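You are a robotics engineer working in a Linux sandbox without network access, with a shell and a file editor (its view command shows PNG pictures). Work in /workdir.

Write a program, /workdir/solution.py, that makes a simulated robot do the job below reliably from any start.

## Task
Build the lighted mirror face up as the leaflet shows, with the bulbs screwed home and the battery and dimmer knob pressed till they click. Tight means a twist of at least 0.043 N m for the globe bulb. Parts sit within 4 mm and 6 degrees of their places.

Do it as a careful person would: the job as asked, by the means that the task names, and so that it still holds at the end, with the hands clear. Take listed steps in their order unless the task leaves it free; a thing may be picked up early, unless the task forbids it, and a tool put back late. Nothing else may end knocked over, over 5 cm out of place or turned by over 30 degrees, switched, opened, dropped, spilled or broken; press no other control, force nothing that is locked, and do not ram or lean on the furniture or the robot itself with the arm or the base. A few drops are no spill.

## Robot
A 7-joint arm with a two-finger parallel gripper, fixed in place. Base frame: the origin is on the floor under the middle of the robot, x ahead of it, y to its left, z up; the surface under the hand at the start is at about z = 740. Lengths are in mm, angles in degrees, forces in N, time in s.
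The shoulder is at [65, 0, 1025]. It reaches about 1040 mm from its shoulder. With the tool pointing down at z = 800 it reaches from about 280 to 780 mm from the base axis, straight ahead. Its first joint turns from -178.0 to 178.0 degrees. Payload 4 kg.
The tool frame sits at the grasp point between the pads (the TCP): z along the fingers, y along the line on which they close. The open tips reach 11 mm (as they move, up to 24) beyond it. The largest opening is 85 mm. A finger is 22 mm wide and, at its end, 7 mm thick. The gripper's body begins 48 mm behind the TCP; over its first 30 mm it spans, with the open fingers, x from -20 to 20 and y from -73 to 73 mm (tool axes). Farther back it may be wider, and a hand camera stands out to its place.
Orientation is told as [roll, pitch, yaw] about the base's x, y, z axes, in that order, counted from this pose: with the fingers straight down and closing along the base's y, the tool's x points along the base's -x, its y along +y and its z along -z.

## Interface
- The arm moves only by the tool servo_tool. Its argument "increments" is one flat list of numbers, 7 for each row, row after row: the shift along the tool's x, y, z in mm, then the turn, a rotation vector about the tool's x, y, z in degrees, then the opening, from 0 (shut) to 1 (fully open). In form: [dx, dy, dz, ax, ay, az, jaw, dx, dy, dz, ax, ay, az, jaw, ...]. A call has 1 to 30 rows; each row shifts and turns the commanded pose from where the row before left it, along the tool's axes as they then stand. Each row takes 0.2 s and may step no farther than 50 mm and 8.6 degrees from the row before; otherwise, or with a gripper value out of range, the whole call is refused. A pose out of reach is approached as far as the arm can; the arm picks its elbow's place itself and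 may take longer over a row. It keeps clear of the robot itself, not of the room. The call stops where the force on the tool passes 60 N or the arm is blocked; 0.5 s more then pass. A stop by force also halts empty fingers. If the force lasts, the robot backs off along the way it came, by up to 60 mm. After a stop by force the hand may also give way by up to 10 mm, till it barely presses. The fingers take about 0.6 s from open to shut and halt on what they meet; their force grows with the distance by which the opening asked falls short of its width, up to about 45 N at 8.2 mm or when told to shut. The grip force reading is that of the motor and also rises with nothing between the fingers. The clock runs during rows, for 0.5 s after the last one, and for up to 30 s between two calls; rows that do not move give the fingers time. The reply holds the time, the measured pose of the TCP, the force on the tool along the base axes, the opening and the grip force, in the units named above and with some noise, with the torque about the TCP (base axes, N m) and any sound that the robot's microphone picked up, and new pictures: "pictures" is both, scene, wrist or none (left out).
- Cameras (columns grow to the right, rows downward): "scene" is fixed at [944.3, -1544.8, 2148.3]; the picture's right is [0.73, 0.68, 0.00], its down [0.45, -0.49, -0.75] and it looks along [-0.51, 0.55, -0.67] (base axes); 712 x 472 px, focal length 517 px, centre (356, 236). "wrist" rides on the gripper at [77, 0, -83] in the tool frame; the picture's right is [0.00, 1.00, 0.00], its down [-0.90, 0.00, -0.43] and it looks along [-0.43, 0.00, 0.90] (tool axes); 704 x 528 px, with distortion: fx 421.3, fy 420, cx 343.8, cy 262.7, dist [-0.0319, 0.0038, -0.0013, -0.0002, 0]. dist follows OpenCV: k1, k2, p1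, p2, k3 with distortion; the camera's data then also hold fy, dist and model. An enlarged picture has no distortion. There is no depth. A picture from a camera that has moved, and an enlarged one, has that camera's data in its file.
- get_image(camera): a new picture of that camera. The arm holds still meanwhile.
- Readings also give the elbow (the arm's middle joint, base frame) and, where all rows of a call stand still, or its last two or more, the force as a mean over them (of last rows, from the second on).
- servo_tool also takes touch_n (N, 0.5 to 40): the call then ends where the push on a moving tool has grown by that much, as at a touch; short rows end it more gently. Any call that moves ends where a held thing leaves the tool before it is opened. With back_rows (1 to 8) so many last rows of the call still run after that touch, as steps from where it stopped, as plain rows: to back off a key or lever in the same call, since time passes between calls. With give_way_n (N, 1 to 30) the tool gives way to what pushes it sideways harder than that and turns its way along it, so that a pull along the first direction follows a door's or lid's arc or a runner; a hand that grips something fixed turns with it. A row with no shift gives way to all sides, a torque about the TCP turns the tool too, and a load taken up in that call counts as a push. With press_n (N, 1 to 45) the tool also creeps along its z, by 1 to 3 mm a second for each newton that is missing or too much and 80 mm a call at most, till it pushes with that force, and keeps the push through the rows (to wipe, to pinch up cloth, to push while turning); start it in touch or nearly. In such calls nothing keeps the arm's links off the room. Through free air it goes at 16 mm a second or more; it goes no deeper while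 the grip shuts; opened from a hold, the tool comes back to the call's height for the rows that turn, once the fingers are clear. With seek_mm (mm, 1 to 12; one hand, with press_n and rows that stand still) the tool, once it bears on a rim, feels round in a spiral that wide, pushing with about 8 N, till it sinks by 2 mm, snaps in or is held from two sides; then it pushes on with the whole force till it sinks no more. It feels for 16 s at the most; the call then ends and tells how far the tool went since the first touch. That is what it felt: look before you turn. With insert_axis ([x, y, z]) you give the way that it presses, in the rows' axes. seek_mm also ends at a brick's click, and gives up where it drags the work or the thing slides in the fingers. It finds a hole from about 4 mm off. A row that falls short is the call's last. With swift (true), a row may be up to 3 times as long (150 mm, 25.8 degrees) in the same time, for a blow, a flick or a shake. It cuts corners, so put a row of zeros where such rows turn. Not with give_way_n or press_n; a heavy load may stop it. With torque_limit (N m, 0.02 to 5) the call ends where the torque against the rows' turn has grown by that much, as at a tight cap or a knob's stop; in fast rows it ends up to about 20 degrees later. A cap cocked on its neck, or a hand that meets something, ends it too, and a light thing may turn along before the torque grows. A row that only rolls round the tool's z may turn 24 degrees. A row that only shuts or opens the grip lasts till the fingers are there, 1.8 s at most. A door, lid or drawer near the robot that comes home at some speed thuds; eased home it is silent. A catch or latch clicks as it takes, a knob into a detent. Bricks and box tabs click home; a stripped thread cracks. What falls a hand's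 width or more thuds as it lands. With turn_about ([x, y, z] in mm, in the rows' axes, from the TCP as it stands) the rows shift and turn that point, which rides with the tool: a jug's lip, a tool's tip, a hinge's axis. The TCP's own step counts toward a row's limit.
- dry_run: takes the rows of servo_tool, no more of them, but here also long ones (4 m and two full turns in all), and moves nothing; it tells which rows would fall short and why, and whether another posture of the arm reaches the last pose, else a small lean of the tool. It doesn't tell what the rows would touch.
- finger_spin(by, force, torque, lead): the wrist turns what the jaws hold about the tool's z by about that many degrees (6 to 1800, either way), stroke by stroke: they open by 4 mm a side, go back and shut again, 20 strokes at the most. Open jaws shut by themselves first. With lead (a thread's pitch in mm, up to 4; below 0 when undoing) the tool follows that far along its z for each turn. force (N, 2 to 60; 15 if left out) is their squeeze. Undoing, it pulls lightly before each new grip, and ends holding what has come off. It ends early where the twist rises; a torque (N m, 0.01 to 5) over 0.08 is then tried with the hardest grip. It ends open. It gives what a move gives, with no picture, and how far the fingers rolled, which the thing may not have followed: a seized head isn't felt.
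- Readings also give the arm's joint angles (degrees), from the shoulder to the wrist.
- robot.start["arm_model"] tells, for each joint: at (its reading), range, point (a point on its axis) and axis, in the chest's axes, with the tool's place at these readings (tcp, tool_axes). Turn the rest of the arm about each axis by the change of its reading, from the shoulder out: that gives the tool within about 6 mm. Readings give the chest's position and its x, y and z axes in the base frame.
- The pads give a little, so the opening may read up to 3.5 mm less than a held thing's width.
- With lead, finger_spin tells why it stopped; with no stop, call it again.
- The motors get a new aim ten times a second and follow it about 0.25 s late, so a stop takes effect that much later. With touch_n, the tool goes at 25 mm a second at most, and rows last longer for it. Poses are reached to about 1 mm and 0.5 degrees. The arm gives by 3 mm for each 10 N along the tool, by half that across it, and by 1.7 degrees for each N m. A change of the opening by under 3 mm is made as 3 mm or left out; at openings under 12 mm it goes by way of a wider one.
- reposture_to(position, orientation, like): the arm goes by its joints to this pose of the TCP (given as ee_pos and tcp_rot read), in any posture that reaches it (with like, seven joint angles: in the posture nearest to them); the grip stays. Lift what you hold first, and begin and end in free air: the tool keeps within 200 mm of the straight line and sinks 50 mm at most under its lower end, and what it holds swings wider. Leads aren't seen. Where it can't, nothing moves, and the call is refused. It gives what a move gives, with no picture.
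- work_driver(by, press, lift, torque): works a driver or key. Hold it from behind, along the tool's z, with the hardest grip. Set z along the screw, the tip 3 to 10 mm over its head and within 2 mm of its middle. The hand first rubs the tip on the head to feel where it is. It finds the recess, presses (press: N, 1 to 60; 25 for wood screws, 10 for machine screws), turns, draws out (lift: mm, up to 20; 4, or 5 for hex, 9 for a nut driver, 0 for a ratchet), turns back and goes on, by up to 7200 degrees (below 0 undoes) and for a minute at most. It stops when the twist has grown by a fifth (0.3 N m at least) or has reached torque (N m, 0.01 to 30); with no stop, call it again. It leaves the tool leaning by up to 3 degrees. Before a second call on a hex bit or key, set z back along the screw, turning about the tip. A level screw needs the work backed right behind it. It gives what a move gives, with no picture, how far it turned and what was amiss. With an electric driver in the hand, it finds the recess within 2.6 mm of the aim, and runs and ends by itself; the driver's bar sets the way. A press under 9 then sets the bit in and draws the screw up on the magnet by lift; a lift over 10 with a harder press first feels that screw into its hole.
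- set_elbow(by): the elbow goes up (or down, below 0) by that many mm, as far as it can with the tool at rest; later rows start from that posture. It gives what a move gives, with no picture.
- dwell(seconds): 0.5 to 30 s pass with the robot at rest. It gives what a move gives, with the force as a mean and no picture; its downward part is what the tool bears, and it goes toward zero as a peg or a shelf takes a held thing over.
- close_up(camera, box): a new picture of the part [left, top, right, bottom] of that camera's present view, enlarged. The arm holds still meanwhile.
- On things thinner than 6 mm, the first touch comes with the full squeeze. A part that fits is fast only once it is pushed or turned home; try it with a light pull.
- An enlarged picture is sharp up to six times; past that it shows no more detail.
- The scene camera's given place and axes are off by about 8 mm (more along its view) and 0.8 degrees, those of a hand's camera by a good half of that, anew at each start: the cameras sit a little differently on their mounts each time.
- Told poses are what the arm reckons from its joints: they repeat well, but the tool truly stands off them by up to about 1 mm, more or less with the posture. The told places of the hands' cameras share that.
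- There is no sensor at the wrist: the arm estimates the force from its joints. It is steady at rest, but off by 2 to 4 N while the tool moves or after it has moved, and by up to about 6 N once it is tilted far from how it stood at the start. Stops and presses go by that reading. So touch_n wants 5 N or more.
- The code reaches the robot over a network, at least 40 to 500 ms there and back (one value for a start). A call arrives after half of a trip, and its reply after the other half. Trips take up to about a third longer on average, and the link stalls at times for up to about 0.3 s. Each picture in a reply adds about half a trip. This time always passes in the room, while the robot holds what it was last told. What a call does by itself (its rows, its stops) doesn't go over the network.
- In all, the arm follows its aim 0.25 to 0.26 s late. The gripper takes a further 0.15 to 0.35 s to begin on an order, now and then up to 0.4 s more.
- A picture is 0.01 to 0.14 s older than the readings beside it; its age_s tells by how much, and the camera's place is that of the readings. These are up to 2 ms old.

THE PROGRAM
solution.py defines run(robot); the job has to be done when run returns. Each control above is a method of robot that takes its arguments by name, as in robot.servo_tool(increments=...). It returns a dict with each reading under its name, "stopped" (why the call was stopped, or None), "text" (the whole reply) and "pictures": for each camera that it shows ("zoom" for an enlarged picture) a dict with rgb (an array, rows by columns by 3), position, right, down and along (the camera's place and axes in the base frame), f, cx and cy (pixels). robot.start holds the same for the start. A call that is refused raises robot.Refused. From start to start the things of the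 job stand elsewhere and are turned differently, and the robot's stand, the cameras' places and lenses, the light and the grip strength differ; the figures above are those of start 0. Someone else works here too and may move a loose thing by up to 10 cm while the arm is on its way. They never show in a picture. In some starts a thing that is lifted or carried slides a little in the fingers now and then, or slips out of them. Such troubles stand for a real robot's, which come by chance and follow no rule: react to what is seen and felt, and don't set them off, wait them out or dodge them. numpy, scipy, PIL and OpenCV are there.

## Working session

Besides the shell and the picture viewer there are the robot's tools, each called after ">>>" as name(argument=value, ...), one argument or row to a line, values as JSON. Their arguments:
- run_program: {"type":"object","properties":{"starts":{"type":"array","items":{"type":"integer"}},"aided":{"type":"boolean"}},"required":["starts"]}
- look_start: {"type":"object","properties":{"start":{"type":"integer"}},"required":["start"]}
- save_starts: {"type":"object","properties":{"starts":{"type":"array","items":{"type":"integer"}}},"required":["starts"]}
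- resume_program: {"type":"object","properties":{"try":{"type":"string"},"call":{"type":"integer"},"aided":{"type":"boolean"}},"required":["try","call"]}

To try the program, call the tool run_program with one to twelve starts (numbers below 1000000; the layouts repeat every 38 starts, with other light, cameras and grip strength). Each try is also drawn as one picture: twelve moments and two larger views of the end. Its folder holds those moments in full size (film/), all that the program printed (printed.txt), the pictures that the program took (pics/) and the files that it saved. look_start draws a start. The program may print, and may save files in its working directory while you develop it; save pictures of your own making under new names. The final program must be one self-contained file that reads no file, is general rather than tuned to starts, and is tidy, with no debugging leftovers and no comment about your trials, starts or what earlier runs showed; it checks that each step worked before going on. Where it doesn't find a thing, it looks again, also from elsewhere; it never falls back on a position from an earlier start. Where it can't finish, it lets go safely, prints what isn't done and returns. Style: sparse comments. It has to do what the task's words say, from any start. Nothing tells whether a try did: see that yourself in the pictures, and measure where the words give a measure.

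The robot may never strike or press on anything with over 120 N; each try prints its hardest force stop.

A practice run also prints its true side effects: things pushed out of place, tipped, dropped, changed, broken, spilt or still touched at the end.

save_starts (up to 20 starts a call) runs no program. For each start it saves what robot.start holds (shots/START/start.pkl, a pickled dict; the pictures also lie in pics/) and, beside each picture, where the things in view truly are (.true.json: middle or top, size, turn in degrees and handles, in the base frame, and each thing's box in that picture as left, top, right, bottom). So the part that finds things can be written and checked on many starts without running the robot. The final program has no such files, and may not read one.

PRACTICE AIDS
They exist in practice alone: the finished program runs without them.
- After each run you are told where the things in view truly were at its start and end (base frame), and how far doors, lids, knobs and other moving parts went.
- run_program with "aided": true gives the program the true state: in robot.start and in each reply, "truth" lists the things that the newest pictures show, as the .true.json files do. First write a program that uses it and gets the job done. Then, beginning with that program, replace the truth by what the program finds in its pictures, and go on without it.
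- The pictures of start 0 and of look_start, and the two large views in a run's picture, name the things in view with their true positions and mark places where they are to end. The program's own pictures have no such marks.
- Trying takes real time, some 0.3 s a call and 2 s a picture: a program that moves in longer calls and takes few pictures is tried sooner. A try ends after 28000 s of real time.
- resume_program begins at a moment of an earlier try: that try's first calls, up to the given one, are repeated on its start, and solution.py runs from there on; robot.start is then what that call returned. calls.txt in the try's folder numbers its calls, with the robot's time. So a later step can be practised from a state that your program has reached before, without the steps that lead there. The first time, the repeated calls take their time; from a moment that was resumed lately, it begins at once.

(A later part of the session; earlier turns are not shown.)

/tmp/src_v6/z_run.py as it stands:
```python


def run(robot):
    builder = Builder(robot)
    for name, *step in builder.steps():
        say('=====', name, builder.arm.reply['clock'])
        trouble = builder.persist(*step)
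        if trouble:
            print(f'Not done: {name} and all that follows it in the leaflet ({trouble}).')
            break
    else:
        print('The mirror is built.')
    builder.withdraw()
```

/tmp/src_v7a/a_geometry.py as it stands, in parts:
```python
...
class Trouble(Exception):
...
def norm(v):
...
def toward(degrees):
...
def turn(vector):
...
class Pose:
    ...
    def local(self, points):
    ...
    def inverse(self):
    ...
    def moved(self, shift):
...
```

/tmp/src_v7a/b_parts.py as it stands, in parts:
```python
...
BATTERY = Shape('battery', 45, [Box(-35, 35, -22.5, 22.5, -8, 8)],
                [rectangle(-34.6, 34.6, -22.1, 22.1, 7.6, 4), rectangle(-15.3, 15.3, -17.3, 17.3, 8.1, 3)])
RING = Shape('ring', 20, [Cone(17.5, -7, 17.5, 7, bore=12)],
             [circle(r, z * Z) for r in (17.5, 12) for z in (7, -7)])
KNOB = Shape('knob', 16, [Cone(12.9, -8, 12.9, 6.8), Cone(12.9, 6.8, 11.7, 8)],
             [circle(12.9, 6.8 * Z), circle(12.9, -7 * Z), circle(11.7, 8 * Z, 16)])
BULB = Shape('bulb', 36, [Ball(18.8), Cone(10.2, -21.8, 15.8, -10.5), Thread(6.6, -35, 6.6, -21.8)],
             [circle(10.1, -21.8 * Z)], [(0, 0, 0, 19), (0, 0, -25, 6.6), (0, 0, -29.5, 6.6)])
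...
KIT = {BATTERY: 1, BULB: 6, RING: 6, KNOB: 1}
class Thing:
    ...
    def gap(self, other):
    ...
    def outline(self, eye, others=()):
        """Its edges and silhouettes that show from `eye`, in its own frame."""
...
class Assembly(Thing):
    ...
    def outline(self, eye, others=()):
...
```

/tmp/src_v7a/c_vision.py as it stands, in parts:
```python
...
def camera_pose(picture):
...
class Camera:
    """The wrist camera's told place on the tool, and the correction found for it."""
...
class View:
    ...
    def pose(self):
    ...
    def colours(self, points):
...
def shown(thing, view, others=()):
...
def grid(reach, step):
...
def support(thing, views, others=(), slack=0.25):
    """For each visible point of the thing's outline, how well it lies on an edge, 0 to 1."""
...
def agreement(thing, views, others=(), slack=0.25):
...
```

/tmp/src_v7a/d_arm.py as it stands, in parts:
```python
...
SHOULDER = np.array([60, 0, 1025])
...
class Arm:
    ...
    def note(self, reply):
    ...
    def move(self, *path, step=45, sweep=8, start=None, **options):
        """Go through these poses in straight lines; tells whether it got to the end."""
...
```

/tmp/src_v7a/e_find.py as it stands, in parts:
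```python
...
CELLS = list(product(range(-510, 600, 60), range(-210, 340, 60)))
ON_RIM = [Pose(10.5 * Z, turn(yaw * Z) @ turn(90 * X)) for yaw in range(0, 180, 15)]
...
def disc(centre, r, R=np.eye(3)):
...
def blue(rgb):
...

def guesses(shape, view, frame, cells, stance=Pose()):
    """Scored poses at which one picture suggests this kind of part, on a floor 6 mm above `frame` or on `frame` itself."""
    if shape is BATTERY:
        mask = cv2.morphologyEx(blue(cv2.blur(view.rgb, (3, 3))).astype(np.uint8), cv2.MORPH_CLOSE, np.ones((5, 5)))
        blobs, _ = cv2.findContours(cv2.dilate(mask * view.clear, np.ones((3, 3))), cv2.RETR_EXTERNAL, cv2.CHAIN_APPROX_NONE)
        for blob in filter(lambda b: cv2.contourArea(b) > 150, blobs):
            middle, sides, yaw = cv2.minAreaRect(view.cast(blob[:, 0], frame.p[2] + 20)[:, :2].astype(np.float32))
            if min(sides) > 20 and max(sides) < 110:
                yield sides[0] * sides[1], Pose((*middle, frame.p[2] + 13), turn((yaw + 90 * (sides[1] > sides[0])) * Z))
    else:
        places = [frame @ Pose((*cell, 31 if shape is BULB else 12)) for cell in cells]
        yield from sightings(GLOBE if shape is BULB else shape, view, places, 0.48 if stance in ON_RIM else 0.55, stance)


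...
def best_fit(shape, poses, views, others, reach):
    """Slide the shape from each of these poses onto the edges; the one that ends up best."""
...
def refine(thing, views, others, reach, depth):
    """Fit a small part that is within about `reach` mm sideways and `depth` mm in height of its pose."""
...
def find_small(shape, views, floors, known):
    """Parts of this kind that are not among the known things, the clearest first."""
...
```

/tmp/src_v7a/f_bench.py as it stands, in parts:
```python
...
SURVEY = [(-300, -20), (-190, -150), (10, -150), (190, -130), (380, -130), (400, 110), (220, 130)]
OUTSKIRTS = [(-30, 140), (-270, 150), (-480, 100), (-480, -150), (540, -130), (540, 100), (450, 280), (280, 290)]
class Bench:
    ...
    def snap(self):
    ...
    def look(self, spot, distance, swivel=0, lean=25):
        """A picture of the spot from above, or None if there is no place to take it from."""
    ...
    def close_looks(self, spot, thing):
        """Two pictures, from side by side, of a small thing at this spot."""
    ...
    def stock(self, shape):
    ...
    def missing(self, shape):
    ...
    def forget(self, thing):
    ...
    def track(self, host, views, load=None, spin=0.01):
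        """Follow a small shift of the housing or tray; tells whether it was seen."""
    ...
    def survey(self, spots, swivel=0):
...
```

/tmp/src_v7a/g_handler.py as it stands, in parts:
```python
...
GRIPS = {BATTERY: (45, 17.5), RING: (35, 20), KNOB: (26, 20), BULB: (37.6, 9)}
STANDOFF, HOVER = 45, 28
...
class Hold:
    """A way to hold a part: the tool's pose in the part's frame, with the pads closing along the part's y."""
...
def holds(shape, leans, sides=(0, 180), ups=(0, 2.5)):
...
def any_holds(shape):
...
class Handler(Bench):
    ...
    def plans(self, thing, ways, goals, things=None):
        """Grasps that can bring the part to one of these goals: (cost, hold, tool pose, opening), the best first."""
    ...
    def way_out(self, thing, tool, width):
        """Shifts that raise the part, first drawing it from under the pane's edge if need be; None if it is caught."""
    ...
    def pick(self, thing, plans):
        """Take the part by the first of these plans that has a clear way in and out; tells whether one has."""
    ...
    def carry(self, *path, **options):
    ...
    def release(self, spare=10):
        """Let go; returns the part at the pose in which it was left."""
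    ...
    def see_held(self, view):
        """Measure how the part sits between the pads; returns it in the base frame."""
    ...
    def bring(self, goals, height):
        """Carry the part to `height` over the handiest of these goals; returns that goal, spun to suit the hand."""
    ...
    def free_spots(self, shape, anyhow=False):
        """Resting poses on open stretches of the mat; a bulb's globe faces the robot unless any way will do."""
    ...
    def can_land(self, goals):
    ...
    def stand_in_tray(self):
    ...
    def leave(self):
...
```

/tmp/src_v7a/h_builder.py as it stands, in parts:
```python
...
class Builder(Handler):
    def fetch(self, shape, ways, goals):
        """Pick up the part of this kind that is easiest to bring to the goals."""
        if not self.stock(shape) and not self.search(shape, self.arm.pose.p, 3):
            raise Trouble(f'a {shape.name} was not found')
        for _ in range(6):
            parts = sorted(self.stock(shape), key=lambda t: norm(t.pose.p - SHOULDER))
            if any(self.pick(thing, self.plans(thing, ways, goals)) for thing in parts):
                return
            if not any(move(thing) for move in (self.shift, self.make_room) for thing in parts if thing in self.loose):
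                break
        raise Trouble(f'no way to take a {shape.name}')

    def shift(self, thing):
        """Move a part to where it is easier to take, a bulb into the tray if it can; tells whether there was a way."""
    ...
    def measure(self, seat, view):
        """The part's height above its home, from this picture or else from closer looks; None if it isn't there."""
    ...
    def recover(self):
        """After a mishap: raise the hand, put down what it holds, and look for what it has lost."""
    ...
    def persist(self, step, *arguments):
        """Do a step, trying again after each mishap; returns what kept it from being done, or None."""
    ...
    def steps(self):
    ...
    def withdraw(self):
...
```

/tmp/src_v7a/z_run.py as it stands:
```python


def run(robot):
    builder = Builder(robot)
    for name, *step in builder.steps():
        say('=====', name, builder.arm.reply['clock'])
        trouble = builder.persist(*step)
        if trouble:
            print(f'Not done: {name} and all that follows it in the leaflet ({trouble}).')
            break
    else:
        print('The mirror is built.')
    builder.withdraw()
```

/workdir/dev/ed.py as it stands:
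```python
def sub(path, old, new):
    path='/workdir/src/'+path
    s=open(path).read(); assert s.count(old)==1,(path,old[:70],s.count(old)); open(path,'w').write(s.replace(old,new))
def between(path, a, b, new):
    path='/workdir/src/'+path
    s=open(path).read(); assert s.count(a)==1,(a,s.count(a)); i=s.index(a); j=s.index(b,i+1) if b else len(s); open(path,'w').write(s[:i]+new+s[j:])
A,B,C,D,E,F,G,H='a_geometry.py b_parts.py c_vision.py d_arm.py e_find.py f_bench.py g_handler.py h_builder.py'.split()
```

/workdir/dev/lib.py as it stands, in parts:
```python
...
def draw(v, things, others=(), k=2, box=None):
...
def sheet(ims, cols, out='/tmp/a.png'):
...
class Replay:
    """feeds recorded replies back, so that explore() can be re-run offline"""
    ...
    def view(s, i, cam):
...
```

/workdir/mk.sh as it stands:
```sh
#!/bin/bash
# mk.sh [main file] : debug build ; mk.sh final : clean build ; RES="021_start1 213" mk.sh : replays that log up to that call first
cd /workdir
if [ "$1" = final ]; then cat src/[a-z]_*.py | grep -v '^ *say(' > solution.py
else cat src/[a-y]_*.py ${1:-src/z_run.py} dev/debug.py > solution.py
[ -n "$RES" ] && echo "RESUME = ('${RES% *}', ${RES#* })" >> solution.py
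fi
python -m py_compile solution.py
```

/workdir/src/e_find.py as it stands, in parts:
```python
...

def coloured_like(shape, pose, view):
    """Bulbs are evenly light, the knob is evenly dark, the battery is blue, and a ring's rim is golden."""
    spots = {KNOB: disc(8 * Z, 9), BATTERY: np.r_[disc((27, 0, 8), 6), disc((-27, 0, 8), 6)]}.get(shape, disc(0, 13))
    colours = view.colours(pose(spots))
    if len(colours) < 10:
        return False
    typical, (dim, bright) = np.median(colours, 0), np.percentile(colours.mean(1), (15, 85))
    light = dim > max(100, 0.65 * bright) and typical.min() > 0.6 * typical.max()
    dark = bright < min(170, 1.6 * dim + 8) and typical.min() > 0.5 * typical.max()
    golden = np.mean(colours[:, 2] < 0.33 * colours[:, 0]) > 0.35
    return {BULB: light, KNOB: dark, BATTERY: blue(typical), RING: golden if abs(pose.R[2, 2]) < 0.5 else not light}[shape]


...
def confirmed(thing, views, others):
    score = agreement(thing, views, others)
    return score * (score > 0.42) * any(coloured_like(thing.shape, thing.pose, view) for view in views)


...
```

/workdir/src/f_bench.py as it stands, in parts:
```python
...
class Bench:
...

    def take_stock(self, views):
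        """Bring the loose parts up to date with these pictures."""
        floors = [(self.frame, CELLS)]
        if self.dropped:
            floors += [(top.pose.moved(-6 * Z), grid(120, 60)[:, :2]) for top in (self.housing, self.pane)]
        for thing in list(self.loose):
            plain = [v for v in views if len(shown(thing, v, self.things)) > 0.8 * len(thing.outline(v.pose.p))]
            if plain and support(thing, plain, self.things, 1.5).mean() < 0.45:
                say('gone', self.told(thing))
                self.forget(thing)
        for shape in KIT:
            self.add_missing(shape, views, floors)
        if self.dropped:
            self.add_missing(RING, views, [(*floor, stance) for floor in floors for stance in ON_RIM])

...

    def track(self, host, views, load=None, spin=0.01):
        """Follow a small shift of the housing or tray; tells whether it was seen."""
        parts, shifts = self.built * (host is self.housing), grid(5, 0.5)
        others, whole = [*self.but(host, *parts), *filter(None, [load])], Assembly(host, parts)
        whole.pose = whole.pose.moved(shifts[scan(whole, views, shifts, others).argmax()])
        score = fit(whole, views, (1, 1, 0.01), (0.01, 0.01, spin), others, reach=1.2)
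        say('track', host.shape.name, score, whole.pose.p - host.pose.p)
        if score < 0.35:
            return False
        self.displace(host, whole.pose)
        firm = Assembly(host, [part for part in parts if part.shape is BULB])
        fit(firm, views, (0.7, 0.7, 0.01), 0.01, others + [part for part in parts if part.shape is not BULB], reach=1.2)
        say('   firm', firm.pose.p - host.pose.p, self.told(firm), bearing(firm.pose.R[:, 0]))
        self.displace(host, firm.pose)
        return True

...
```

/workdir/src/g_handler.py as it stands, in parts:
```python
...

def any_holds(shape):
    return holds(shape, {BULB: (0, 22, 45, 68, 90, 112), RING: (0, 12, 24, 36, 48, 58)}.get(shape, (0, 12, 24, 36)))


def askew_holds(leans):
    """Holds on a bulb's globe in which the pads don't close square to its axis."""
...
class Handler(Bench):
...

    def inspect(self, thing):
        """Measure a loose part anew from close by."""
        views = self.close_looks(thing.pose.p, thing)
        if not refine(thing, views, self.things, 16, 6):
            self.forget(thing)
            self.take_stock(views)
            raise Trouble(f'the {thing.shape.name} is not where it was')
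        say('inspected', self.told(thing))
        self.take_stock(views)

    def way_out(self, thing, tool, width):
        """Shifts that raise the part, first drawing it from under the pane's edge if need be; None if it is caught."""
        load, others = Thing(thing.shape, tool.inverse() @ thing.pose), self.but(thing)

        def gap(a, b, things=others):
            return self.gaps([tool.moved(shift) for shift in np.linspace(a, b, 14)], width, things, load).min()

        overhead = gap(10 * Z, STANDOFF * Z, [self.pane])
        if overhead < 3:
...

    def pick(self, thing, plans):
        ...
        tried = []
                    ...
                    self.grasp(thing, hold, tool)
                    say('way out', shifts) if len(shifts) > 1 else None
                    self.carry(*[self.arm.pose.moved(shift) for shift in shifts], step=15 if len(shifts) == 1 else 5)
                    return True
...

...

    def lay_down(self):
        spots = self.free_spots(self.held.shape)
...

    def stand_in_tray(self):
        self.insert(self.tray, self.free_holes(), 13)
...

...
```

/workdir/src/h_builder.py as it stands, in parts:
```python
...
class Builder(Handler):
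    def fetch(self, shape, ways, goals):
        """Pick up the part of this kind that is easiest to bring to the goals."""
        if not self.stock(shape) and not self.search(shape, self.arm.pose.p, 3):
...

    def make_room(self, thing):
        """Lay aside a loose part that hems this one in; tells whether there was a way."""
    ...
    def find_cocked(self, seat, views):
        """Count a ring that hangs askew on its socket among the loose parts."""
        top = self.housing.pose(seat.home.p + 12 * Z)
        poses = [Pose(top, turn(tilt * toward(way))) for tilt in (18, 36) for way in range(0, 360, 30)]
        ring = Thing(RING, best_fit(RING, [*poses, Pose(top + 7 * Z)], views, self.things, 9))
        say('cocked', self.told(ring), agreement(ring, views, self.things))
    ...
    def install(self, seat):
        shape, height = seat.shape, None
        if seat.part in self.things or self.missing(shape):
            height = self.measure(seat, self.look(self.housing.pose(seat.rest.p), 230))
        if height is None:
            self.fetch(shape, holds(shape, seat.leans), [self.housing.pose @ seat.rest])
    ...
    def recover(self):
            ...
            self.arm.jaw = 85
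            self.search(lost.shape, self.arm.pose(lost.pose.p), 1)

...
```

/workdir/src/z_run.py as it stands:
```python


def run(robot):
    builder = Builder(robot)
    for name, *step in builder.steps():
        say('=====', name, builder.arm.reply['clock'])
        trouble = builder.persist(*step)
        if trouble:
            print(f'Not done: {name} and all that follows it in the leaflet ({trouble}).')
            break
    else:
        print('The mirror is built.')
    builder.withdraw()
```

```bash
cd /workdir && cat dev/lib.py | head -60; grep -h calibrated runs/046_start20[0234]/log.txt runs/045_start120/log.txt; grep -h "^\S* housing" runs/046_start20[0234]/log.txt
```

```text
import glob, pickle, time, sys
for f in sorted(glob.glob('/workdir/src/[a-y]_*.py')): exec(compile(open(f).read(), f, 'exec'))
np.set_printoptions(suppress=True, precision=2, linewidth=170)
def load(s):
    d = pickle.load(open(f'/workdir/data/set{s}.pkl', 'rb')); st = d['start']
    class Rb: start = st
    cam = Camera(Arm(Rb).pose.inverse() @ camera_pose(st['pictures']['wrist'])); V = {}
    for n, (p, w) in d['views'].items():
        p['rgb'] = cv2.imdecode(p['rgb'], 1); V[n] = View(p, cam, w)
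    return d, V, cam, Pose(*d['H'])
def draw(v, things, others=(), k=2, box=None):
    im = v.rgb[:, :, ::-1].copy(); im[~v.clear] = im[~v.clear] // 2 + np.array([60, 0, 60], np.uint8)
    im = cv2.resize(im, None, fx=k, fy=k, interpolation=cv2.INTER_CUBIC)
    for t in things:
        for p in v.project(t.pose(shown(t, v, others)[:, 0])): cv2.circle(im, tuple(np.round(((p + .5) * k - .5) * 8).astype(int)), 9, (0, 0, 255), -1, cv2.LINE_AA, 3)
    if box is not None:
        c = ((v.project(box[0]) + .5) * k).astype(int); r = int(box[1]); im = cv2.copyMakeBorder(im, 900, 900, 900, 900, 0); c = np.clip(c + 900, r, 9000); im = im[c[1] - r:c[1] + r, c[0] - r:c[0] + r]
    return im
def sheet(ims, cols, out='/tmp/a.png'):
    ims = list(ims)
    while len(ims) % cols: ims.append(ims[0] * 0)
    cv2.imwrite(out, np.vstack([np.hstack(ims[i:i + cols]) for i in range(0, len(ims), cols)]))
def calibrated(s):
    d, V, cam, H = load(s); h = Thing(HOUSING, H.moved(786 * Z)); vs = [V[n] for n in V if n[0] in 'fc']
    fit(h, vs, 10, (.01, .01, 3), reach=6, free_camera=True); a = fit(h, vs, 10, (.01, .01, 3), reach=2, free_camera=True)
    cam.doubt = .8
    for v in V.values(): v.mask_fingers(.8)
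    return d, V, cam, H, h, a
class Replay:
    """feeds recorded replies back, so that explore() can be re-run offline"""
    class Refused(Exception): pass
    def __init__(s, folder):
        s.start, s.calls = pickle.load(open(f'/workdir/runs/{folder}/calls.pkl', 'rb')); s.i = 0
    def reply(s, i):
        o = dict(s.calls[i][2]); o['pictures'] = {n: {**p, 'rgb': cv2.imdecode(p['rgb'], 1)} for n, p in o['pictures'].items()}; return o
    def view(s, i, cam):
        w = next(c[2]['grip_width'] for c in s.calls[i::-1] if c[2] and 'grip_width' in c[2])
        return View(s.reply(i)['pictures']['wrist'], cam, w)
    def __getattr__(s, name):
        def call(**k):
            assert s.calls[s.i][0] == name, (s.i, name, s.calls[s.i][0]); s.i += 1
            if s.calls[s.i - 1][2] is None: raise s.Refused()
            return s.reply(s.i - 1)
        return call
def say(*a): print(*[round(float(x), 2) if isinstance(x, (float, np.floating)) else x for x in a])
def rebind(things):
    for t in things: t.shape = globals()[t.shape.name.upper()]
def compare(th, T):
    key = {'battery': 'pack'}.get(th.shape.name, th.shape.name); c = th.pose((0, 0, -8 * (th.shape is BULB)))
    t = min([t for t in T if t['name'].endswith(key)], key=lambda t: norm(c - t['centre']), default=None)
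    if t is None: return 'no truth'
    return f"{th.shape.name} err {np.round(c - t['centre'], 1)} tilt {angle(th.pose.R[:, 2], Z):.0f}/{t['tilt']}" + (f" yaw {wrap(2 * (bearing(th.pose.R[:, 0]) - t['yaw'])) / 2:.1f}" if key == 'pack' else '')
def replay(folder, hook=None, stop=None):
    """re-run that try's own solution.py offline; hook(ns) may patch it"""
    src = open(f'/workdir/runs/{folder}/solution.py').read().split('import pickle, sys, time, traceback')[0]
    ns = {}; exec(src, ns); r = Replay(folder); ns['say'] = lambda *a: None; ns['Bench'].told = lambda s, t: ''; ns['replay'] = r
    if hook: hook(ns)
    try: ns['run'](r)
    except (SystemExit, IndexError): pass
    return ns
[15] calibrated 0.68 [401.18 540.14 785.99] [10.02  0.18  0.73] [ 0.21 -0.36 -0.28]
[15] calibrated 0.72 [365.25 435.27 785.97] [-0.33  0.34 -4.13] [0.23 0.22 0.1 ]
[15] calibrated 0.78 [505.97 505.59 785.97] [-0.84  4.72 -0.18] [-0.26 -0.53  0.49]
[15] calibrated 0.72 [365.08 515.74 785.98] [-2.01  0.91 -1.77] [ 0.5  -0.13  0.08]
[3] housing [394.85 543.58 786.3 ] -45.08
[3] housing [363.51 434.83 781.9 ] -44.66
[3] housing [511.86 506.29 784.82] -44.77
[3] housing [365.87 512.25 783.33] -45.2
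```

```bash
cd /workdir && cat > /tmp/rim3.py <<'E'
exec(open('/workdir/dev/lib.py').read())
import re
say=lambda *a:None
def ctx(run):
    L=open(f'/workdir/runs/{run}/log.txt').read()
    n=[float(x) for x in re.findall(r'-?\d+\.?\d*',[l for l in L.split('\n') if 'calibrated' in l][-1])][2:]
    r=Replay(run)
    class Rb: start=r.start
    cam=Camera(Arm(Rb).pose.inverse()@camera_pose(r.start['pictures']['wrist'])); cam.correction=Pose(n[3:6],turn(np.array(n[6:9]))); cam.doubt=.6
    return L,r,cam,Pose((n[0],n[1],740),turn(-45*Z))
ims=[]
for run in ('046_start200','046_start202','046_start203','046_start204'):
    L,r,cam,F=ctx(run); k=0
    for l in L.split('\n'):
        m=re.match(r'\[(\d+)\] inspected ring@\[ *(-?\d+) +(-?\d+) +(-?\d+)\] t([789]\d)(/\d+)?',l)
        if not m: continue
        k+=1
        if k>4 and run[-1]!='2': continue
        i=int(m[1]); idx=[j for j in range(i-1,i-8,-1) if r.calls[j][0]=='get_image'][:2]; vs=[r.view(j,cam) for j in idx]
        p=F([float(m[2]),float(m[3]),float(m[4])])
        t=Thing(RING,best_fit(RING,[Pose(p,s.R) for s in ON_RIM],vs,[],5))
        gold=[round(float(np.mean((lambda c:c[:,2]<.33*c[:,0])(v.colours(t.pose(disc(0,13)))))),2) for v in vs]
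        print(run,l[:60],round(agreement(t,vs),2),[round(agreement(t,[v]),2) for v in vs],gold,np.round(F.local(t.pose.p)))
        ims.append(draw(vs[0],[t],k=2,box=(t.pose.p,110)))
sheet(ims,6)
E
python /tmp/rim3.py
```

```text
046_start200 [236] inspected ring@[ 554 -234   33] t83 0.46 [np.float64(0.72), np.float64(0.2)] [0.56, 0.0] [ 553. -231.   38.]
046_start202 [1040] inspected ring@[ -48 -233   24] t85 0.47 [np.float64(0.69), np.float64(0.25)] [0.74, 0.54] [ -46. -234.   19.]
046_start202 [1048] inspected ring@[ -42 -234   15] t81 0.5 [np.float64(0.74), np.float64(0.26)] [0.62, 0.56] [ -41. -234.   15.]
046_start202 [1062] inspected ring@[ -35 -234   12] t81 0.5 [np.float64(0.3), np.float64(0.69)] [0.51, 0.67] [ -34. -234.   13.]
046_start202 [1101] inspected ring@[ -96 -135   21] t86/90 err[ 0.  -1.5  0.63 [np.float64(0.65), np.float64(0.61)] [1.0, 0.85] [ -96. -135.   21.]
046_start202 [1121] inspected ring@[ -97 -134   23] t87/90 err[ 0.3 -0.8  0.71 [np.float64(0.7), np.float64(0.73)] [1.0, 0.85] [ -96. -134.   23.]
046_start203 [336] inspected ring@[-132  -31   67] t89/90 err[-0.5 -0.5 - 0.7 [np.float64(0.78), np.float64(0.63)] [0.74, 0.9] [-133.  -31.   67.]
046_start203 [379] inspected ring@[ 553 -244   24] t83 0.39 [np.float64(0.21), np.float64(0.57)] [0.0, 1.0] [ 552. -248.   22.]
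046_start203 [408] inspected ring@[ 519 -242   31] t78 0.38 [np.float64(0.27), np.float64(0.49)] [0.0, 0.95] [ 517. -246.   27.]
046_start203 [417] inspected ring@[ 526 -253   36] t79 0.36 [np.float64(0.27), np.float64(0.44)] [0.0, 1.0] [ 526. -255.   33.]
046_start204 [398] inspected ring@[314  83  11] t87/0 err[ 11.8   7.6 -17 0.42 [np.float64(0.71), np.float64(0.14)] [0.87, 0.08] [313.  81.  10.]
046_start204 [422] inspected ring@[316  83   9] t88/0 err[ 13.2   6.  -19 0.42 [np.float64(0.71), np.float64(0.12)] [0.77, 0.08] [319.  80.   9.]
046_start204 [428] inspected ring@[323  82   9] t87/0 err[ 17.9   1.2 -19 0.45 [np.float64(0.18), np.float64(0.72)] [0.05, 0.49] [327.  80.  10.]
046_start204 [434] inspected ring@[321  82   8] t87/0 err[ 16.2   2.9 -21 0.43 [np.float64(0.71), np.float64(0.15)] [0.69, 0.03] [320.  80.   7.]
```

```bash
cd /workdir && cat > /tmp/e1.py <<'E'
exec(open('/workdir/dev/ed.py').read())
sub(E,'''def coloured_like(shape, pose, view):''','''def on_rim(shape, pose):
    return shape is RING and abs(pose.R[2, 2]) < 0.5


def coloured_like(shape, pose, view):''')
sub(E,'''    return {BULB: light, KNOB: dark, BATTERY: blue(typical), RING: golden if abs(pose.R[2, 2]) < 0.5 else not light}[shape]''',
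'''    return {BULB: light, KNOB: dark, BATTERY: blue(typical), RING: golden if on_rim(shape, pose) else not light}[shape]''')
sub(E,'''    score = agreement(thing, views, others)
    return score * (score > 0.42)''','''    """The part's agreement, or 0 if it isn't there. Any straight edge can pass for a ring's rim in one picture."""
    groups = [[view] for view in views] if on_rim(thing.shape, thing.pose) else [views]
    score = min(agreement(thing, group, others) for group in groups)
    return score * (score > 0.42)''')
between(F,'''    def take_stock(self, views):''','''    def track(''','''    def floors(self):
        """The levels on which loose parts may lie, each with the cells to be searched."""
        tops = [(self.housing, 120), (self.pane, 120), (self.tray, 60)] * self.dropped
        return [(self.frame, CELLS), *[(top.pose.moved(-6 * Z), grid(reach, 60)[:, :2]) for top, reach in tops]]

    def take_stock(self, views):
        """Bring the loose parts up to date with these pictures."""
        for thing in list(self.loose):
            plain = [v for v in views if len(shown(thing, v, self.things)) > 0.8 * len(thing.outline(v.pose.p))]
            if plain and support(thing, plain, self.things, 1.5).mean() < 0.45:
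                say('gone', self.told(thing))
                self.forget(thing)
        for shape in KIT:
            self.add_missing(shape, views, self.floors())

    def add_missing(self, shape, views, floors):
        if self.missing(shape):
            found = find_small(shape, views, floors, self.things)[:self.missing(shape)]
            self.things += found
            self.loose += found
            say('found', *[self.told(t) for t in found])

    def inspect(self, thing):
        """Measure a loose part anew from close by."""
        views = self.close_looks(thing.pose.p, thing)
        if not refine(thing, views, self.things, 16, 6):
            self.forget(thing)
            self.take_stock(views)
            raise Trouble(f'the {thing.shape.name} is not where it was')
        say('inspected', self.told(thing))
        self.take_stock(views)

    def verify(self, thing):
        """Whether a closer look bears out a sighting; if not, the sighting is dropped."""
        try:
            self.inspect(thing)
        except Trouble:
            say('not verified', self.told(thing))
            if thing in self.loose:
                self.forget(thing)
        return thing in self.loose

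    def search(self, shape, near, rounds):
        """Look around, from `near` outward, until one more part of this kind is known; tells whether it is."""
        near, wanted, views = self.frame.local(near)[:2], len(self.stock(shape)) + 1, []
        for again, swivel in enumerate((25, -45, 70)[:rounds]):
            for spot in sorted([near, near + (0, 50), *SURVEY, *OUTSKIRTS], key=lambda s: norm(s - near)):
                views, known = views[-1:] + self.survey([spot], swivel), self.stock(shape)
                self.take_stock(views)
                if again and shape is RING:
                    self.add_missing(RING, views, [(*floor, stance) for floor in self.floors() for stance in ON_RIM])
                for thing in self.stock(shape):
                    if thing in self.loose and thing not in known:
                        self.verify(thing)
                if len(self.stock(shape)) >= wanted:
                    return True
        return False

''')
between(G,'''    def inspect(self, thing):''','''    def way_out(''','')
sub(G,'''def any_holds(shape):
    return holds(shape, {BULB: (0, 22, 45, 68, 90, 112), RING: (0, 12, 24, 36, 48, 58)}.get(shape, (0, 12, 24, 36)))
''','''def any_holds(shape):
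    leans = {BULB: (0, 22, 45, 68, 90, 112), RING: (0, 12, 24, 36, 48, 58)}.get(shape, (0, 12, 24, 36))
    by_ends = [Hold(70, 12.5, 0, side, 4) for side in (90, 270) if shape is BATTERY]
    return holds(shape, leans) + by_ends
''')
sub(H,'''            parts = sorted(self.stock(shape), key=lambda t: norm(t.pose.p - SHOULDER))''',
'''            parts = sorted(self.stock(shape), key=lambda t: (t.gap(self.housing) > 25, norm(t.pose.p - SHOULDER)))''')
E
python /tmp/e1.py; grep -n "gap(self.housing)" src/h_builder.py
```

```text
53:            parts = sorted(self.stock(shape), key=lambda t: (t.gap(self.housing) > 25, norm(t.pose.p - SHOULDER)))
```

```bash
cd /workdir && cat > /tmp/e2.py <<'E'
exec(open('/workdir/dev/ed.py').read())
sub(H,'''            parts = sorted(self.stock(shape), key=lambda t: (t.gap(self.housing) > 25, norm(t.pose.p - SHOULDER)))
            if any(''','''            parts = sorted(self.stock(shape), key=lambda t: (t.pose.p[2] < self.table + 50, norm(t.pose.p - SHOULDER)))
            if shape is BATTERY and self.dropped and any(label_down(t, self.inspect(t)) and self.turn_over(t) for t in parts):
                continue
            if any(''')
sub(H,'''        """Pick up the part of this kind that is easiest to bring to the goals."""''','''        """Pick up a part of this kind for these goals: one that lies on the mirror, else the nearest."""''')
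sub(H,'''    def make_room(self, thing):''','''    def turn_over(self, battery):
        """Stand the battery on one end, leaning so that it topples onto its other face."""
        ways = [Hold(*GRIPS[BATTERY], lean, 0, -lean / 4, 5.5) for lean in (58, 64)]
        goals = [Pose(spot.p + 27 * Z, turn(yaw * Z) @ turn(112 * Y))
                 for spot in self.free_spots(BATTERY) for yaw in range(0, 360, 30)]
        if self.pick(battery, self.plans(battery, ways, goals)):
            self.set_down(goals)
            return self.search(BATTERY, self.release().pose.p, 1)
        if not self.shift(battery):
            raise Trouble('the battery lies label down')
        return True

    def make_room(self, thing):''')
sub(H,'''        shape, height = seat.shape, None
        if seat.part in self.things or self.missing(shape):
            height = self.measure(seat, self.look(self.housing.pose(seat.rest.p), 230))
''','''        shape, place, height = seat.shape, self.housing.pose(seat.rest.p), None
        for thing in self.stock(shape):
            if norm(thing.pose.p - place) < 12:
                self.forget(thing)
        if seat.part in self.things or self.missing(shape):
            height = self.measure(seat, self.look(place, 230))
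''')
sub(H,'''        """Count a ring that hangs askew on its socket among the loose parts."""''','''        """Count a ring that hangs askew on its socket, or leans on it, among the loose parts."""''')
sub(H,'''        poses = [Pose(top, turn(tilt * toward(way))) for tilt in (18, 36) for way in range(0, 360, 30)]
''','''        poses = [Pose(top + out * toward(way) - out / 8 * Z, turn(tilt * toward(way + 90)))
                 for tilt, out in ((18, 0), (36, 0), (36, 24)) for way in range(0, 360, 30)]
''')
sub(H,'''            self.search(lost.shape, self.arm.pose(lost.pose.p), 1)''','''            self.search(lost.shape, self.arm.pose(lost.pose.p), 2)''')
sub(F,'''        """Measure a loose part anew from close by."""''','''        """Measure a loose part anew from close by; returns the pictures."""''')
sub(F,'''        say('inspected', self.told(thing))
        self.take_stock(views)
''','''        say('inspected', self.told(thing))
        self.take_stock(views)
        return views
''')
sub(E,'''def guesses(shape, view, frame''','''def label_down(battery, views):
    return blue(np.concatenate([view.colours(battery.pose(disc(8 * Z, 13))) for view in views])).mean() > 0.7


def guesses(shape, view, frame''')
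between(G,'''    def lay_down(self):''','''    def stand_in_tray(''','''    def set_down(self, goals):
        goal = self.bring(goals, HOVER)
        self.see_held(self.snap())
        tool = goal @ self.held.pose.inverse()
        self.carry(tool.moved(8 * Z), step=20)
        self.arm.move(tool.moved(-1.5 * Z), step=3, touch_n=5)

    def lay_down(self):
        spots = self.free_spots(self.held.shape)
        self.set_down(spots if self.can_land(spots) else self.free_spots(self.held.shape, anyhow=True))
        return self.leave()

''')
sub(G,'''                    say('way out', shifts) if len(shifts) > 1 else None
''','''                    say('way out', len(shifts))
''')
E
python /tmp/e2.py; ./mk.sh; awk '{n=substr($1,2)+0; if(n<=100) print}' runs/046_start208/log.txt | grep -v -E "firm|level|^\S+ found *$" | cut -c1-250; awk '{n=substr($1,2)+0; if(n>=36 && n<=100) print}' runs/046_start207/log.txt | grep -v -E "firm|level|^\S+ found *$" | cut -c1-200 | head -20
```

```text
[0] ===== finding the kit 0.0
[21] housing [466.34 475.18 790.62] -45.19
[33] calibrated 0.69 [471.73 471.25 786.01] [6.02 1.08 4.45] [ 0.14  0.1  -0.16]
[54] tray 0.5 [255.14  35.11  21.79] [ 0.46 -0.11 -0.02]
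[54] leaflet 0.79 [ 31.74 147.88   2.21] [ 0.22 -1.81 -0.97]
[54] pane 0.82 [-294.99  -25.06   32.92] [ 0.21  0.16 -0.03]
[54] found battery@[  30 -153   14] t0/0 err[ 0.8 -0.2  0.2] yaw-0.0
[54] found bulb@[383  84  25] t70/68 err[ 1.1  0.3 -0.1] bulb@[375 -10  24] t99/100 err[ 1.2 -0.2 -0.3] bulb@[325  70  44] t0/0 err[ 1.4 -0.   0.7] bulb@[255   0  43] t0/0 err[ 1.2 -0.2  0.5] bulb@[185   0  44] t0/0 err[0.7 0.3 0.9] bulb@[255  70  44
[54] found ring@[ 367 -160   13] t0/0 err[ 1.4  0.5 -0.3] ring@[ 211 -128   13] t0/0 err[ 0.7  0.6 -0.3] ring@[370 -84  13] t0/0 err[ 1.4  0.2 -0. ] ring@[270 -64  13] t0/0 err[ 0.7  0.1 -0.1] ring@[ 302 -202   10] t11/10 err[ 1.2  0.5 -0.5] ring@[ 1
[54] found knob@[-124 -136   14] t0
[54] ===== the battery 79.0
[57] pick battery@[  30 -153   14] t0/0 err[ 0.4 -0.4  0.1] yaw-0.1 0.86 moved [-0.34 -0.17 -0.09] lean 0.0 jaw 60 roll 88.53 ease 78.71
[60] gripped 45.0 [-0.25  0.   16.72]
[61] STOPPED stopped in row 4: the held thing left the tool; the commanded pose is now the measured one
[61] TROUBLE install Trouble('stopped in row 4: the held thing left the tool; the commanded pose is now the measured one') 
[65] found battery@[  31 -154   13] t0/0 err[ 0.9  0.2 -1.4] yaw0.5
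[68] pick battery@[  32 -154   14] t0/0 err[ 0.8 -0.4 -0.4] yaw0.4 0.87 moved [-0.04 -0.59  0.96] lean 0.0 jaw 60 roll 89.14 ease 79.06
[71] gripped 45.0 [-0.09  0.   18.33]
[76] DROPPED battery [ -6. -86. 152.]
[76] TROUBLE install Trouble('simulated slip') 
[80] found battery@[ -47 -158   14] t0/180 err[1.1 0.8 0.4] yaw-0.5
[83] pick battery@[ -47 -158   14] t0/180 err[0.4 0.5 0.3] yaw-0.7 0.54 moved [-0.7  -0.33 -0.1 ] lean 0.0 jaw 60 roll -11.32 ease 78.23
[86] gripped 45.0 [ 0.36  0.   17.09]
[90] in hand battery@[ 56  12 120] t0/179 err[ 0.8 -0.3  0.7] yaw0.0 [0.44 0.36] change [-0.33  0.15 -0.29] [-0.2   0.33  0.15]
[90] track housing 0.85 [ 0.08 -0.16 -0.  ]
[93] in hand battery@[ 0  9 81] t0/180 err[1.1 0.1 0.5] yaw0.4 [0.45 0.37] change [-0.11 -0.02  0.07] [ 0.06 -0.13  0.14]
[93] track housing 0.58 [-0.06  0.   -0.01]
[96] lowered [-0.17 -0.2   0.72] False [-1.8, -0.6, -2.2]
[97]    pushed 10.82 [-0.4  0.3  0.1] [-1.7 -1.2 -1.5] [0.43 0.28 0.1 ]
[98]    pushed 6.82 [0.2  0.34 0.1 ] [-1.1 -0.7 -0.9] [ 0.43  0.28 -0.  ]
[99]    pushed 3.32 [-0.16 -0.17  0.6 ] [-0.9 -0.4 -0.7] [ 0.43  0.28 -0.  ]
[100]    pushed 3.02 [0.34 0.08 4.3 ] [-2.6 -2.3  5.6] [0.64 0.63 0.2 ]
[45] tray 0.67 [254.8   35.37  21.3 ] [0.21 0.18 0.14]
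[45] leaflet 0.86 [ 70.92 176.17   3.26] [-0.51 -3.11 -1.27]
[45] pane 0.86 [-294.87  -25.52   33.01] [0.04 0.   0.08]
[45] found battery@[ -79 -150   15] t0/0 err[-0.6 -0.2  1.1] yaw-0.3
[45] found bulb@[409  61  25] t65/68 err[-0.8 -0.2 -0.1] bulb@[228 147  20] t67/68 err[-0.3 -0.8  0.5] bulb@[328 110  26] t65/68 err[-1.5 -0.7  0.4] bulb@[255   1  43] t0/0 err[-0.4 -0.7  0.4] bulb@[3
[45] found ring@[ 151 -144   13] t0/0 err[-1.3 -0.7 -0.2] ring@[  50 -162   13] t0/0 err[-0.8 -0.5  0.4] ring@[ 335 -158   12] t0/0 err[-0.7 -0.2 -0.6] ring@[ 259 -151   12] t0/0 err[-1.3 -0.5 -0.7] r
[45] found knob@[-195 -174   14] t0/0 err[ 0.1 -0.3  0.5]
[45] ===== the battery 60.3
[48] pick battery@[ -78 -150   14] t0/0 err[-0.2 -0.4  0.4] yaw-0.4 0.92 moved [ 0.43 -0.27 -0.74] lean 0.0 jaw 60 roll 12.72 ease 59.39
[51] gripped 44.7 [ 0.48  0.   17.31]
[54] HEARD ['heard: thud']
[56] DROPPED battery [ 24. -30. 172.]
[56] TROUBLE install Trouble('simulated slip') 
[60] found battery@[ 10 -46  55] t0/0 err[-0.2 -0.6  0.7] yaw0.2
[60] shift battery@[ 10 -46  55] t0/0 err[-0.2 -0.6  0.7] yaw0.2
[65] inspected battery@[ 10 -46  55] t0/0 err[ 0.  -0.7  0.9] yaw0.4
[65] TROUBLE install Trouble('no way to take a battery') 
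[66] shift battery@[ 10 -46  55] t0/0 err[ 0.  -0.7  0.9] yaw0.4
[71] inspected battery@[ 10 -46  54] t0/0 err[-0.3 -0.9  0.1] yaw0.3
[71] TROUBLE install Trouble('no way to take a battery') 
```

```bash
cd /workdir && cat > dev/resbat.py <<'E'
def run(robot):
    b=Builder(robot); steps=list(b.steps()); b.persist(*steps[0][1:])
    b.arm.note(robot.robot.start); b.forget(b.stock(BATTERY)[0])
    b.arm.jaw=b.arm.width; b.held=Thing(BATTERY,Pose((0,0,17))); b.recover()
    print(b.persist(*steps[1][1:])); b.withdraw()
E
RES="046_start208 54" ./mk.sh dev/resbat.py; sed -n '74,79p' runs/046_start208/calls.txt | cut -c1-160; sed -n '54,59p' runs/046_start207/calls.txt | cut -c1-160
```

```text
74 144.3 s servo_tool
75 146.1 s servo_tool
76 147.2 s servo_tool
77 148.8 s servo_tool
78 149.2 s dry_run
79 151.4 s servo_tool
54 105.2 s servo_tool
55 106.7 s servo_tool
56 107.8 s servo_tool
57 109.2 s servo_tool
58 109.6 s dry_run
59 112.1 s servo_tool
```

>>> resume_program(
  try="runs/046_start208",
  call=76,
  aided=true,
)

```text
start 208: the program crashed; ended at 147 s after 0 calls; force stops 0; side effects: none; picture: runs/047_start208/film.png
truly, at the start (base frame, mm): mirror housing middle [471.0, 471.0, 777.0], turned -45.0 degrees; mirror pane middle [245.0, 662.0, 771.0], turned -45.0 degrees; trim ring middle [403.0, 256.0, 750.0], turned 107.0 degrees; trim ring middle [617.0, 235.0, 753.0], turned -39.0 degrees; trim ring middle [530.0, 231.0, 753.0], turned 142.0 degrees; trim ring middle [541.0, 114.0, 750.0], turned 7.0 degrees; trim ring middle [673.0, 150.0, 753.0], turned 129.0 degrees; trim ring middle [617.0, 98.0, 753.0], turned 140.0 degrees; battery pack middle [384.0, 342.0, 754.0], turned -45.0 degrees; globe bulb middle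 [602.0, 340.0, 775.0], turned -45.0 degrees; globe bulb middle [651.0, 291.0, 775.0], turned -45.0 degrees; globe bulb middle [723.0, 205.0, 766.0], turned 3.0 degrees; globe bulb middle [793.0, 260.0, 762.0], turned 150.0 degrees; globe bulb middle [701.0, 340.0, 775.0], turned -45.0 degrees; globe bulb middle [750.0, 291.0, 775.0], turned -45.0 degrees; black dimmer knob middle [287.0, 462.0, 754.0], turned -133.0 degrees
truly, at the end (base frame, mm): mirror housing middle [471.0, 471.0, 777.0], turned -45.0 degrees; mirror pane middle [245.0, 662.0, 771.0], turned -45.0 degrees; trim ring middle [403.0, 256.0, 750.0], turned 107.0 degrees; trim ring middle [617.0, 235.0, 753.0], turned -39.0 degrees; trim ring middle [530.0, 231.0, 753.0], turned 142.0 degrees; trim ring middle [541.0, 114.0, 750.0], turned 7.0 degrees; trim ring middle [673.0, 150.0, 753.0], turned 129.0 degrees; trim ring middle [617.0, 98.0, 753.0], turned 140.0 degrees; battery pack middle [326.0, 392.0, 754.0], turned 45.0 degrees; globe bulb middle [602.0, 340.0, 775.0], turned -45.0 degrees; globe bulb middle [651.0, 291.0, 775.0], turned -45.0 degrees; globe bulb middle [723.0, 205.0, 766.0], turned 2.0 degrees; globe bulb middle [793.0, 260.0, 762.0], turned 150.0 degrees; globe bulb middle [701.0, 340.0, 775.0], turned -45.0 degrees; globe bulb middle [750.0, 291.0, 775.0], turned -45.0 degrees; black dimmer knob middle [287.0, 462.0, 754.0], turned -133.0 degrees
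Traceback (most recent call last):
  File "solution.py", line 1857, in run
    try: _run(Recorder(robot))
         ~~~~^^^^^^^^^^^^^^^^^
  File "solution.py", line 1820, in run
    b=Builder(robot); steps=list(b.steps()); b.persist(*steps[0][1:])
                            ~~~~^^^^^^^^^^^
  File "solution.py", line 1804, in steps
    sockets = sorted(SOCKETS, key=lambda s: -norm(self.housing.pose((*s, 0)) - SHOULDER))
  File "solution.py", line 1804, in <lambda>
    sockets = sorted(SOCKETS, key=lambda s: -norm(self.housing.pose((*s, 0)) - SHOULDER))
                                                  ^^^^^^^^^^^^
AttributeError: 'Builder' object has no attribute 'housing'
```

```bash
cd /workdir && cat > dev/resbat.py <<'E'
def run(robot):
    b=Builder(robot); b.persist(b.explore); steps=list(b.steps())
    b.arm.note(robot.robot.start); b.forget(b.stock(BATTERY)[0])
    b.arm.jaw=b.arm.width; b.held=Thing(BATTERY,Pose((0,0,17))); b.recover()
    print(b.persist(*steps[1][1:])); b.withdraw()
E
RES="046_start208 54" ./mk.sh dev/resbat.py
```

```text
(no output)
```

>>> resume_program(
  try="runs/046_start208",
  call=76,
  aided=true,
)

```text
start 208: the program ran to its end; ended at 366 s after 128 calls; force stops 0; side effects: none; picture: runs/048_start208/film.png
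truly, at the start (base frame, mm): mirror housing middle [471.0, 471.0, 777.0], turned -45.0 degrees; mirror pane middle [245.0, 662.0, 771.0], turned -45.0 degrees; trim ring middle [403.0, 256.0, 750.0], turned 107.0 degrees; trim ring middle [617.0, 235.0, 753.0], turned -39.0 degrees; trim ring middle [530.0, 231.0, 753.0], turned 142.0 degrees; trim ring middle [541.0, 114.0, 750.0], turned 7.0 degrees; trim ring middle [673.0, 150.0, 753.0], turned 129.0 degrees; trim ring middle [617.0, 98.0, 753.0], turned 140.0 degrees; battery pack middle [384.0, 342.0, 754.0], turned -45.0 degrees; globe bulb middle [602.0, 340.0, 775.0], turned -45.0 degrees; globe bulb middle [651.0, 291.0, 775.0], turned -45.0 degrees; globe bulb middle [723.0, 205.0, 766.0], turned 3.0 degrees; globe bulb middle [793.0, 260.0, 762.0], turned 150.0 degrees; globe bulb middle [701.0, 340.0, 775.0], turned -45.0 degrees; globe bulb middle [750.0, 291.0, 775.0], turned -45.0 degrees; black dimmer knob middle [287.0, 462.0, 754.0], turned -133.0 degrees
truly, at the end (base frame, mm): mirror housing middle [471.0, 471.0, 777.0], turned -45.0 degrees; mirror pane middle [245.0, 662.0, 771.0], turned -45.0 degrees; trim ring middle [403.0, 256.0, 750.0], turned 107.0 degrees; trim ring middle [653.0, 230.0, 753.0], turned -31.0 degrees; trim ring middle [525.0, 228.0, 753.0], turned 139.0 degrees; trim ring middle [541.0, 114.0, 750.0], turned 7.0 degrees; trim ring middle [673.0, 150.0, 753.0], turned 129.0 degrees; trim ring middle [617.0, 98.0, 753.0], turned 140.0 degrees; battery pack middle [479.0, 479.0, 776.0], turned -45.0 degrees; globe bulb middle [602.0, 340.0, 775.0], turned -45.0 degrees; globe bulb middle [651.0, 291.0, 775.0], turned -45.0 degrees; globe bulb middle [723.0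, 205.0, 766.0], turned 2.0 degrees; globe bulb middle [793.0, 260.0, 762.0], turned 150.0 degrees; globe bulb middle [701.0, 340.0, 775.0], turned -45.0 degrees; globe bulb middle [750.0, 291.0, 775.0], turned -45.0 degrees; project board middle [446.0, 446.0, 755.0], turned -45.0 degrees
None
```

```bash
cd /workdir; d=$(ls -d runs/*_start208 | tail -1); awk '{n=substr($1,2)+0; if(n>54) print}' $d/log.txt | grep -v -E "firm|level|^\S+ found *$" | cut -c1-200
```

```text
[58] found battery@[ -47 -158   14] t0/180 err[0.7 0.5 0.3] yaw-0.5
[63] inspected battery@[ -47 -158   14] t0/180 err[ 0.6  0.4 -0.3] yaw-0.5
[68] inspected battery@[ -47 -159   14] t0/180 err[ 0.5  0.3 -0.2] yaw-0.5
[68] shift battery@[ -47 -159   14] t0/180 err[ 0.5  0.3 -0.2] yaw-0.5
[73] inspected battery@[ -47 -158   14] t0/180 err[ 0.7  0.3 -0. ] yaw-0.5
[76] pick battery@[ -47 -158   14] t0/180 err[0.5 0.6 0. ] yaw-0.7 0.54 moved [-0.18  0.35  0.03] lean 0.0 jaw 60 roll -11.31 ease 78.38
[79] gripped 45.3 [ 0.79  0.   16.69]
[79] way out 1
[83] in hand battery@[ 255 -120   85] t0/179 err[ 0.7 -0.6  0.3] yaw-0.1 [0.46 0.38] change [-0.41  0.1  -0.27] [-0.29  0.29 -0.07]
[92] inspected battery@[ 311 -120   14] t0/180 err[ 0.3 -0.4 -0.5] yaw-0.1
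[97] inspected battery@[ 311 -120   14] t0/180 err[ 0.6 -0.3  0.1] yaw-0.1
[100] pick battery@[ 310 -121   13] t0/180 err[-0.2 -0.7 -1.5] yaw-0.1 0.53 moved [-0.77 -0.41 -1.58] lean 58.0 jaw 60 roll -91.06 ease 53.37
[103] gripped 45.0 [-4.7   0.   20.43]
[103] way out 1
[107] in hand battery@[220 -89 125] t112/68 err[ 0.4 -0.   0. ] yaw-0.1 [0.43 0.29] change [ 0.74  0.03 -0.28] [-0.27 -0.37 -0.32]
[114] gone ring@[270 -64  13] t0
[114] found battery@[222 -91  15] t0/0 err[0.9 0.2 0.7] yaw0.3
[114] found ring@[298 -42  14] t0/0 err[0.8 0.9 1.2]
[119] inspected battery@[222 -91  14] t0/0 err[ 0.9 -0.3  0.3] yaw0.4
[119] gone ring@[ 211 -128   13] t0/0 err[ 5.7  3.6 -0.3]
[119] found ring@[ 210 -134   13] t0/0 err[ 0.5 -0.2 -0.5]
[124] inspected battery@[222 -92  14] t0/0 err[ 0.8 -0.5  0.3] yaw0.4
[124] shift battery@[222 -92  14] t0/0 err[ 0.8 -0.5  0.3] yaw0.4
[129] inspected battery@[222 -91  14] t0/0 err[ 0.9 -0.3 -0.4] yaw0.3
[132] pick battery@[222 -91  15] t0/0 err[ 1.  -0.4  0.7] yaw0.5 0.92 moved [ 0.07 -0.13  1.02] lean 0.0 jaw 85 roll -4.11 ease 67.22
[135] gripped 70.1 [ 0.14  0.   12.15]
[135] way out 1
[139] in hand battery@[ 290 -176   90] t0/0 err[ 1.  -0.7 -0.1] yaw-0.1 [0.91 0.84] change [-0.8   0.04  1.15] [-0.38  0.04  0.14]
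[148] inspected battery@[ 290 -119   14] t0/0 err[-0.   0.1 -0.1] yaw-0.3
[153] inspected battery@[ 290 -119   14] t0/0 err[0.2 0.1 0. ] yaw-0.3
[156] pick battery@[ 290 -119   15] t0/0 err[-0.  -0.1  0.7] yaw-0.1 0.92 moved [-0.23 -0.2   0.71] lean 0.0 jaw 60 roll -64.16 ease 66.57
[159] gripped 45.0 [ 0.71  0.   17.66]
[159] way out 1
[163] in hand battery@[ 56  11 118] t1/1 err[ 0.8 -0.7  0.4] yaw-0.2 [0.91 0.83] change [-0.95  0.08  0.51] [-0.57  0.25  0.04]
[163] track housing 0.85 [ 0.2  -0.04 -0.  ]
[166] in hand battery@[ 0 11 83] t0/0 err[ 1.4 -0.4 -0.4] yaw0.3 [0.92 0.85] change [-0.08 -0.02  0.09] [-0.13 -0.05  0.18]
[166] track housing 0.6 [-0.12 -0.12 -0.01]
[169] lowered [ 0.51 -0.13  1.25] False [-1.5, -0.3, -1.5]
[170]    pushed 13.85 [0.  0.  2.6] [-2.8 -2.5  2.9] [-0.   0.  -0.1]
[171]    pushed 13.15 [0.44 0.   5.9 ] [-3.2 -1.6  6.6] [ 0.14 -0.14 -0.1 ]
[172]    pushed 12.15 [0.82 0.39 8.9 ] [-4.5 -2.9 11. ] [ 0.21 -0.21 -0.2 ]
[173]    pushed 7.25 [1.06 0.54 8.  ] [-2.9 -1.6  9.7] [ 0.28 -0.28 -0.1 ]
[174]    pushed 7.25 [ 1.51  0.73 12.  ] [-4.1 -2.9 13.9] [ 0.28 -0.28 -0.1 ]
[175]    pushed 7.15 [ 1.9   1.08 15.9 ] [-4.4 -3.8 18.9] [ 0.42 -0.42 -0.1 ]
[176]    pushed 6.55 [ 2.53  1.64 19.3 ] [-5.8 -5.5 23. ] [ 0.49 -0.49 -0.2 ]
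[177] HEARD ['heard: snap']
[177]    pushed 1.65 [ 3.22  2.4  18.4 ] [-3.6 -4.7 20.5] [ 0.64 -0.64 -0.1 ]
[178]    eased 1.55 [-2.3, -0.1, -0.3]
[181] in seat battery@[-1 11 37] t0/0 err[0.  0.4 1.4] yaw-0.1 0.78 0.78 [-0.79  0.95  1.38]
[182] real time 256.08 cpu 61.69
```

```bash
cd /workdir && cp -r src /tmp/src_v7b && ./mk.sh dev/stress.py
```

```text
(no output)
```

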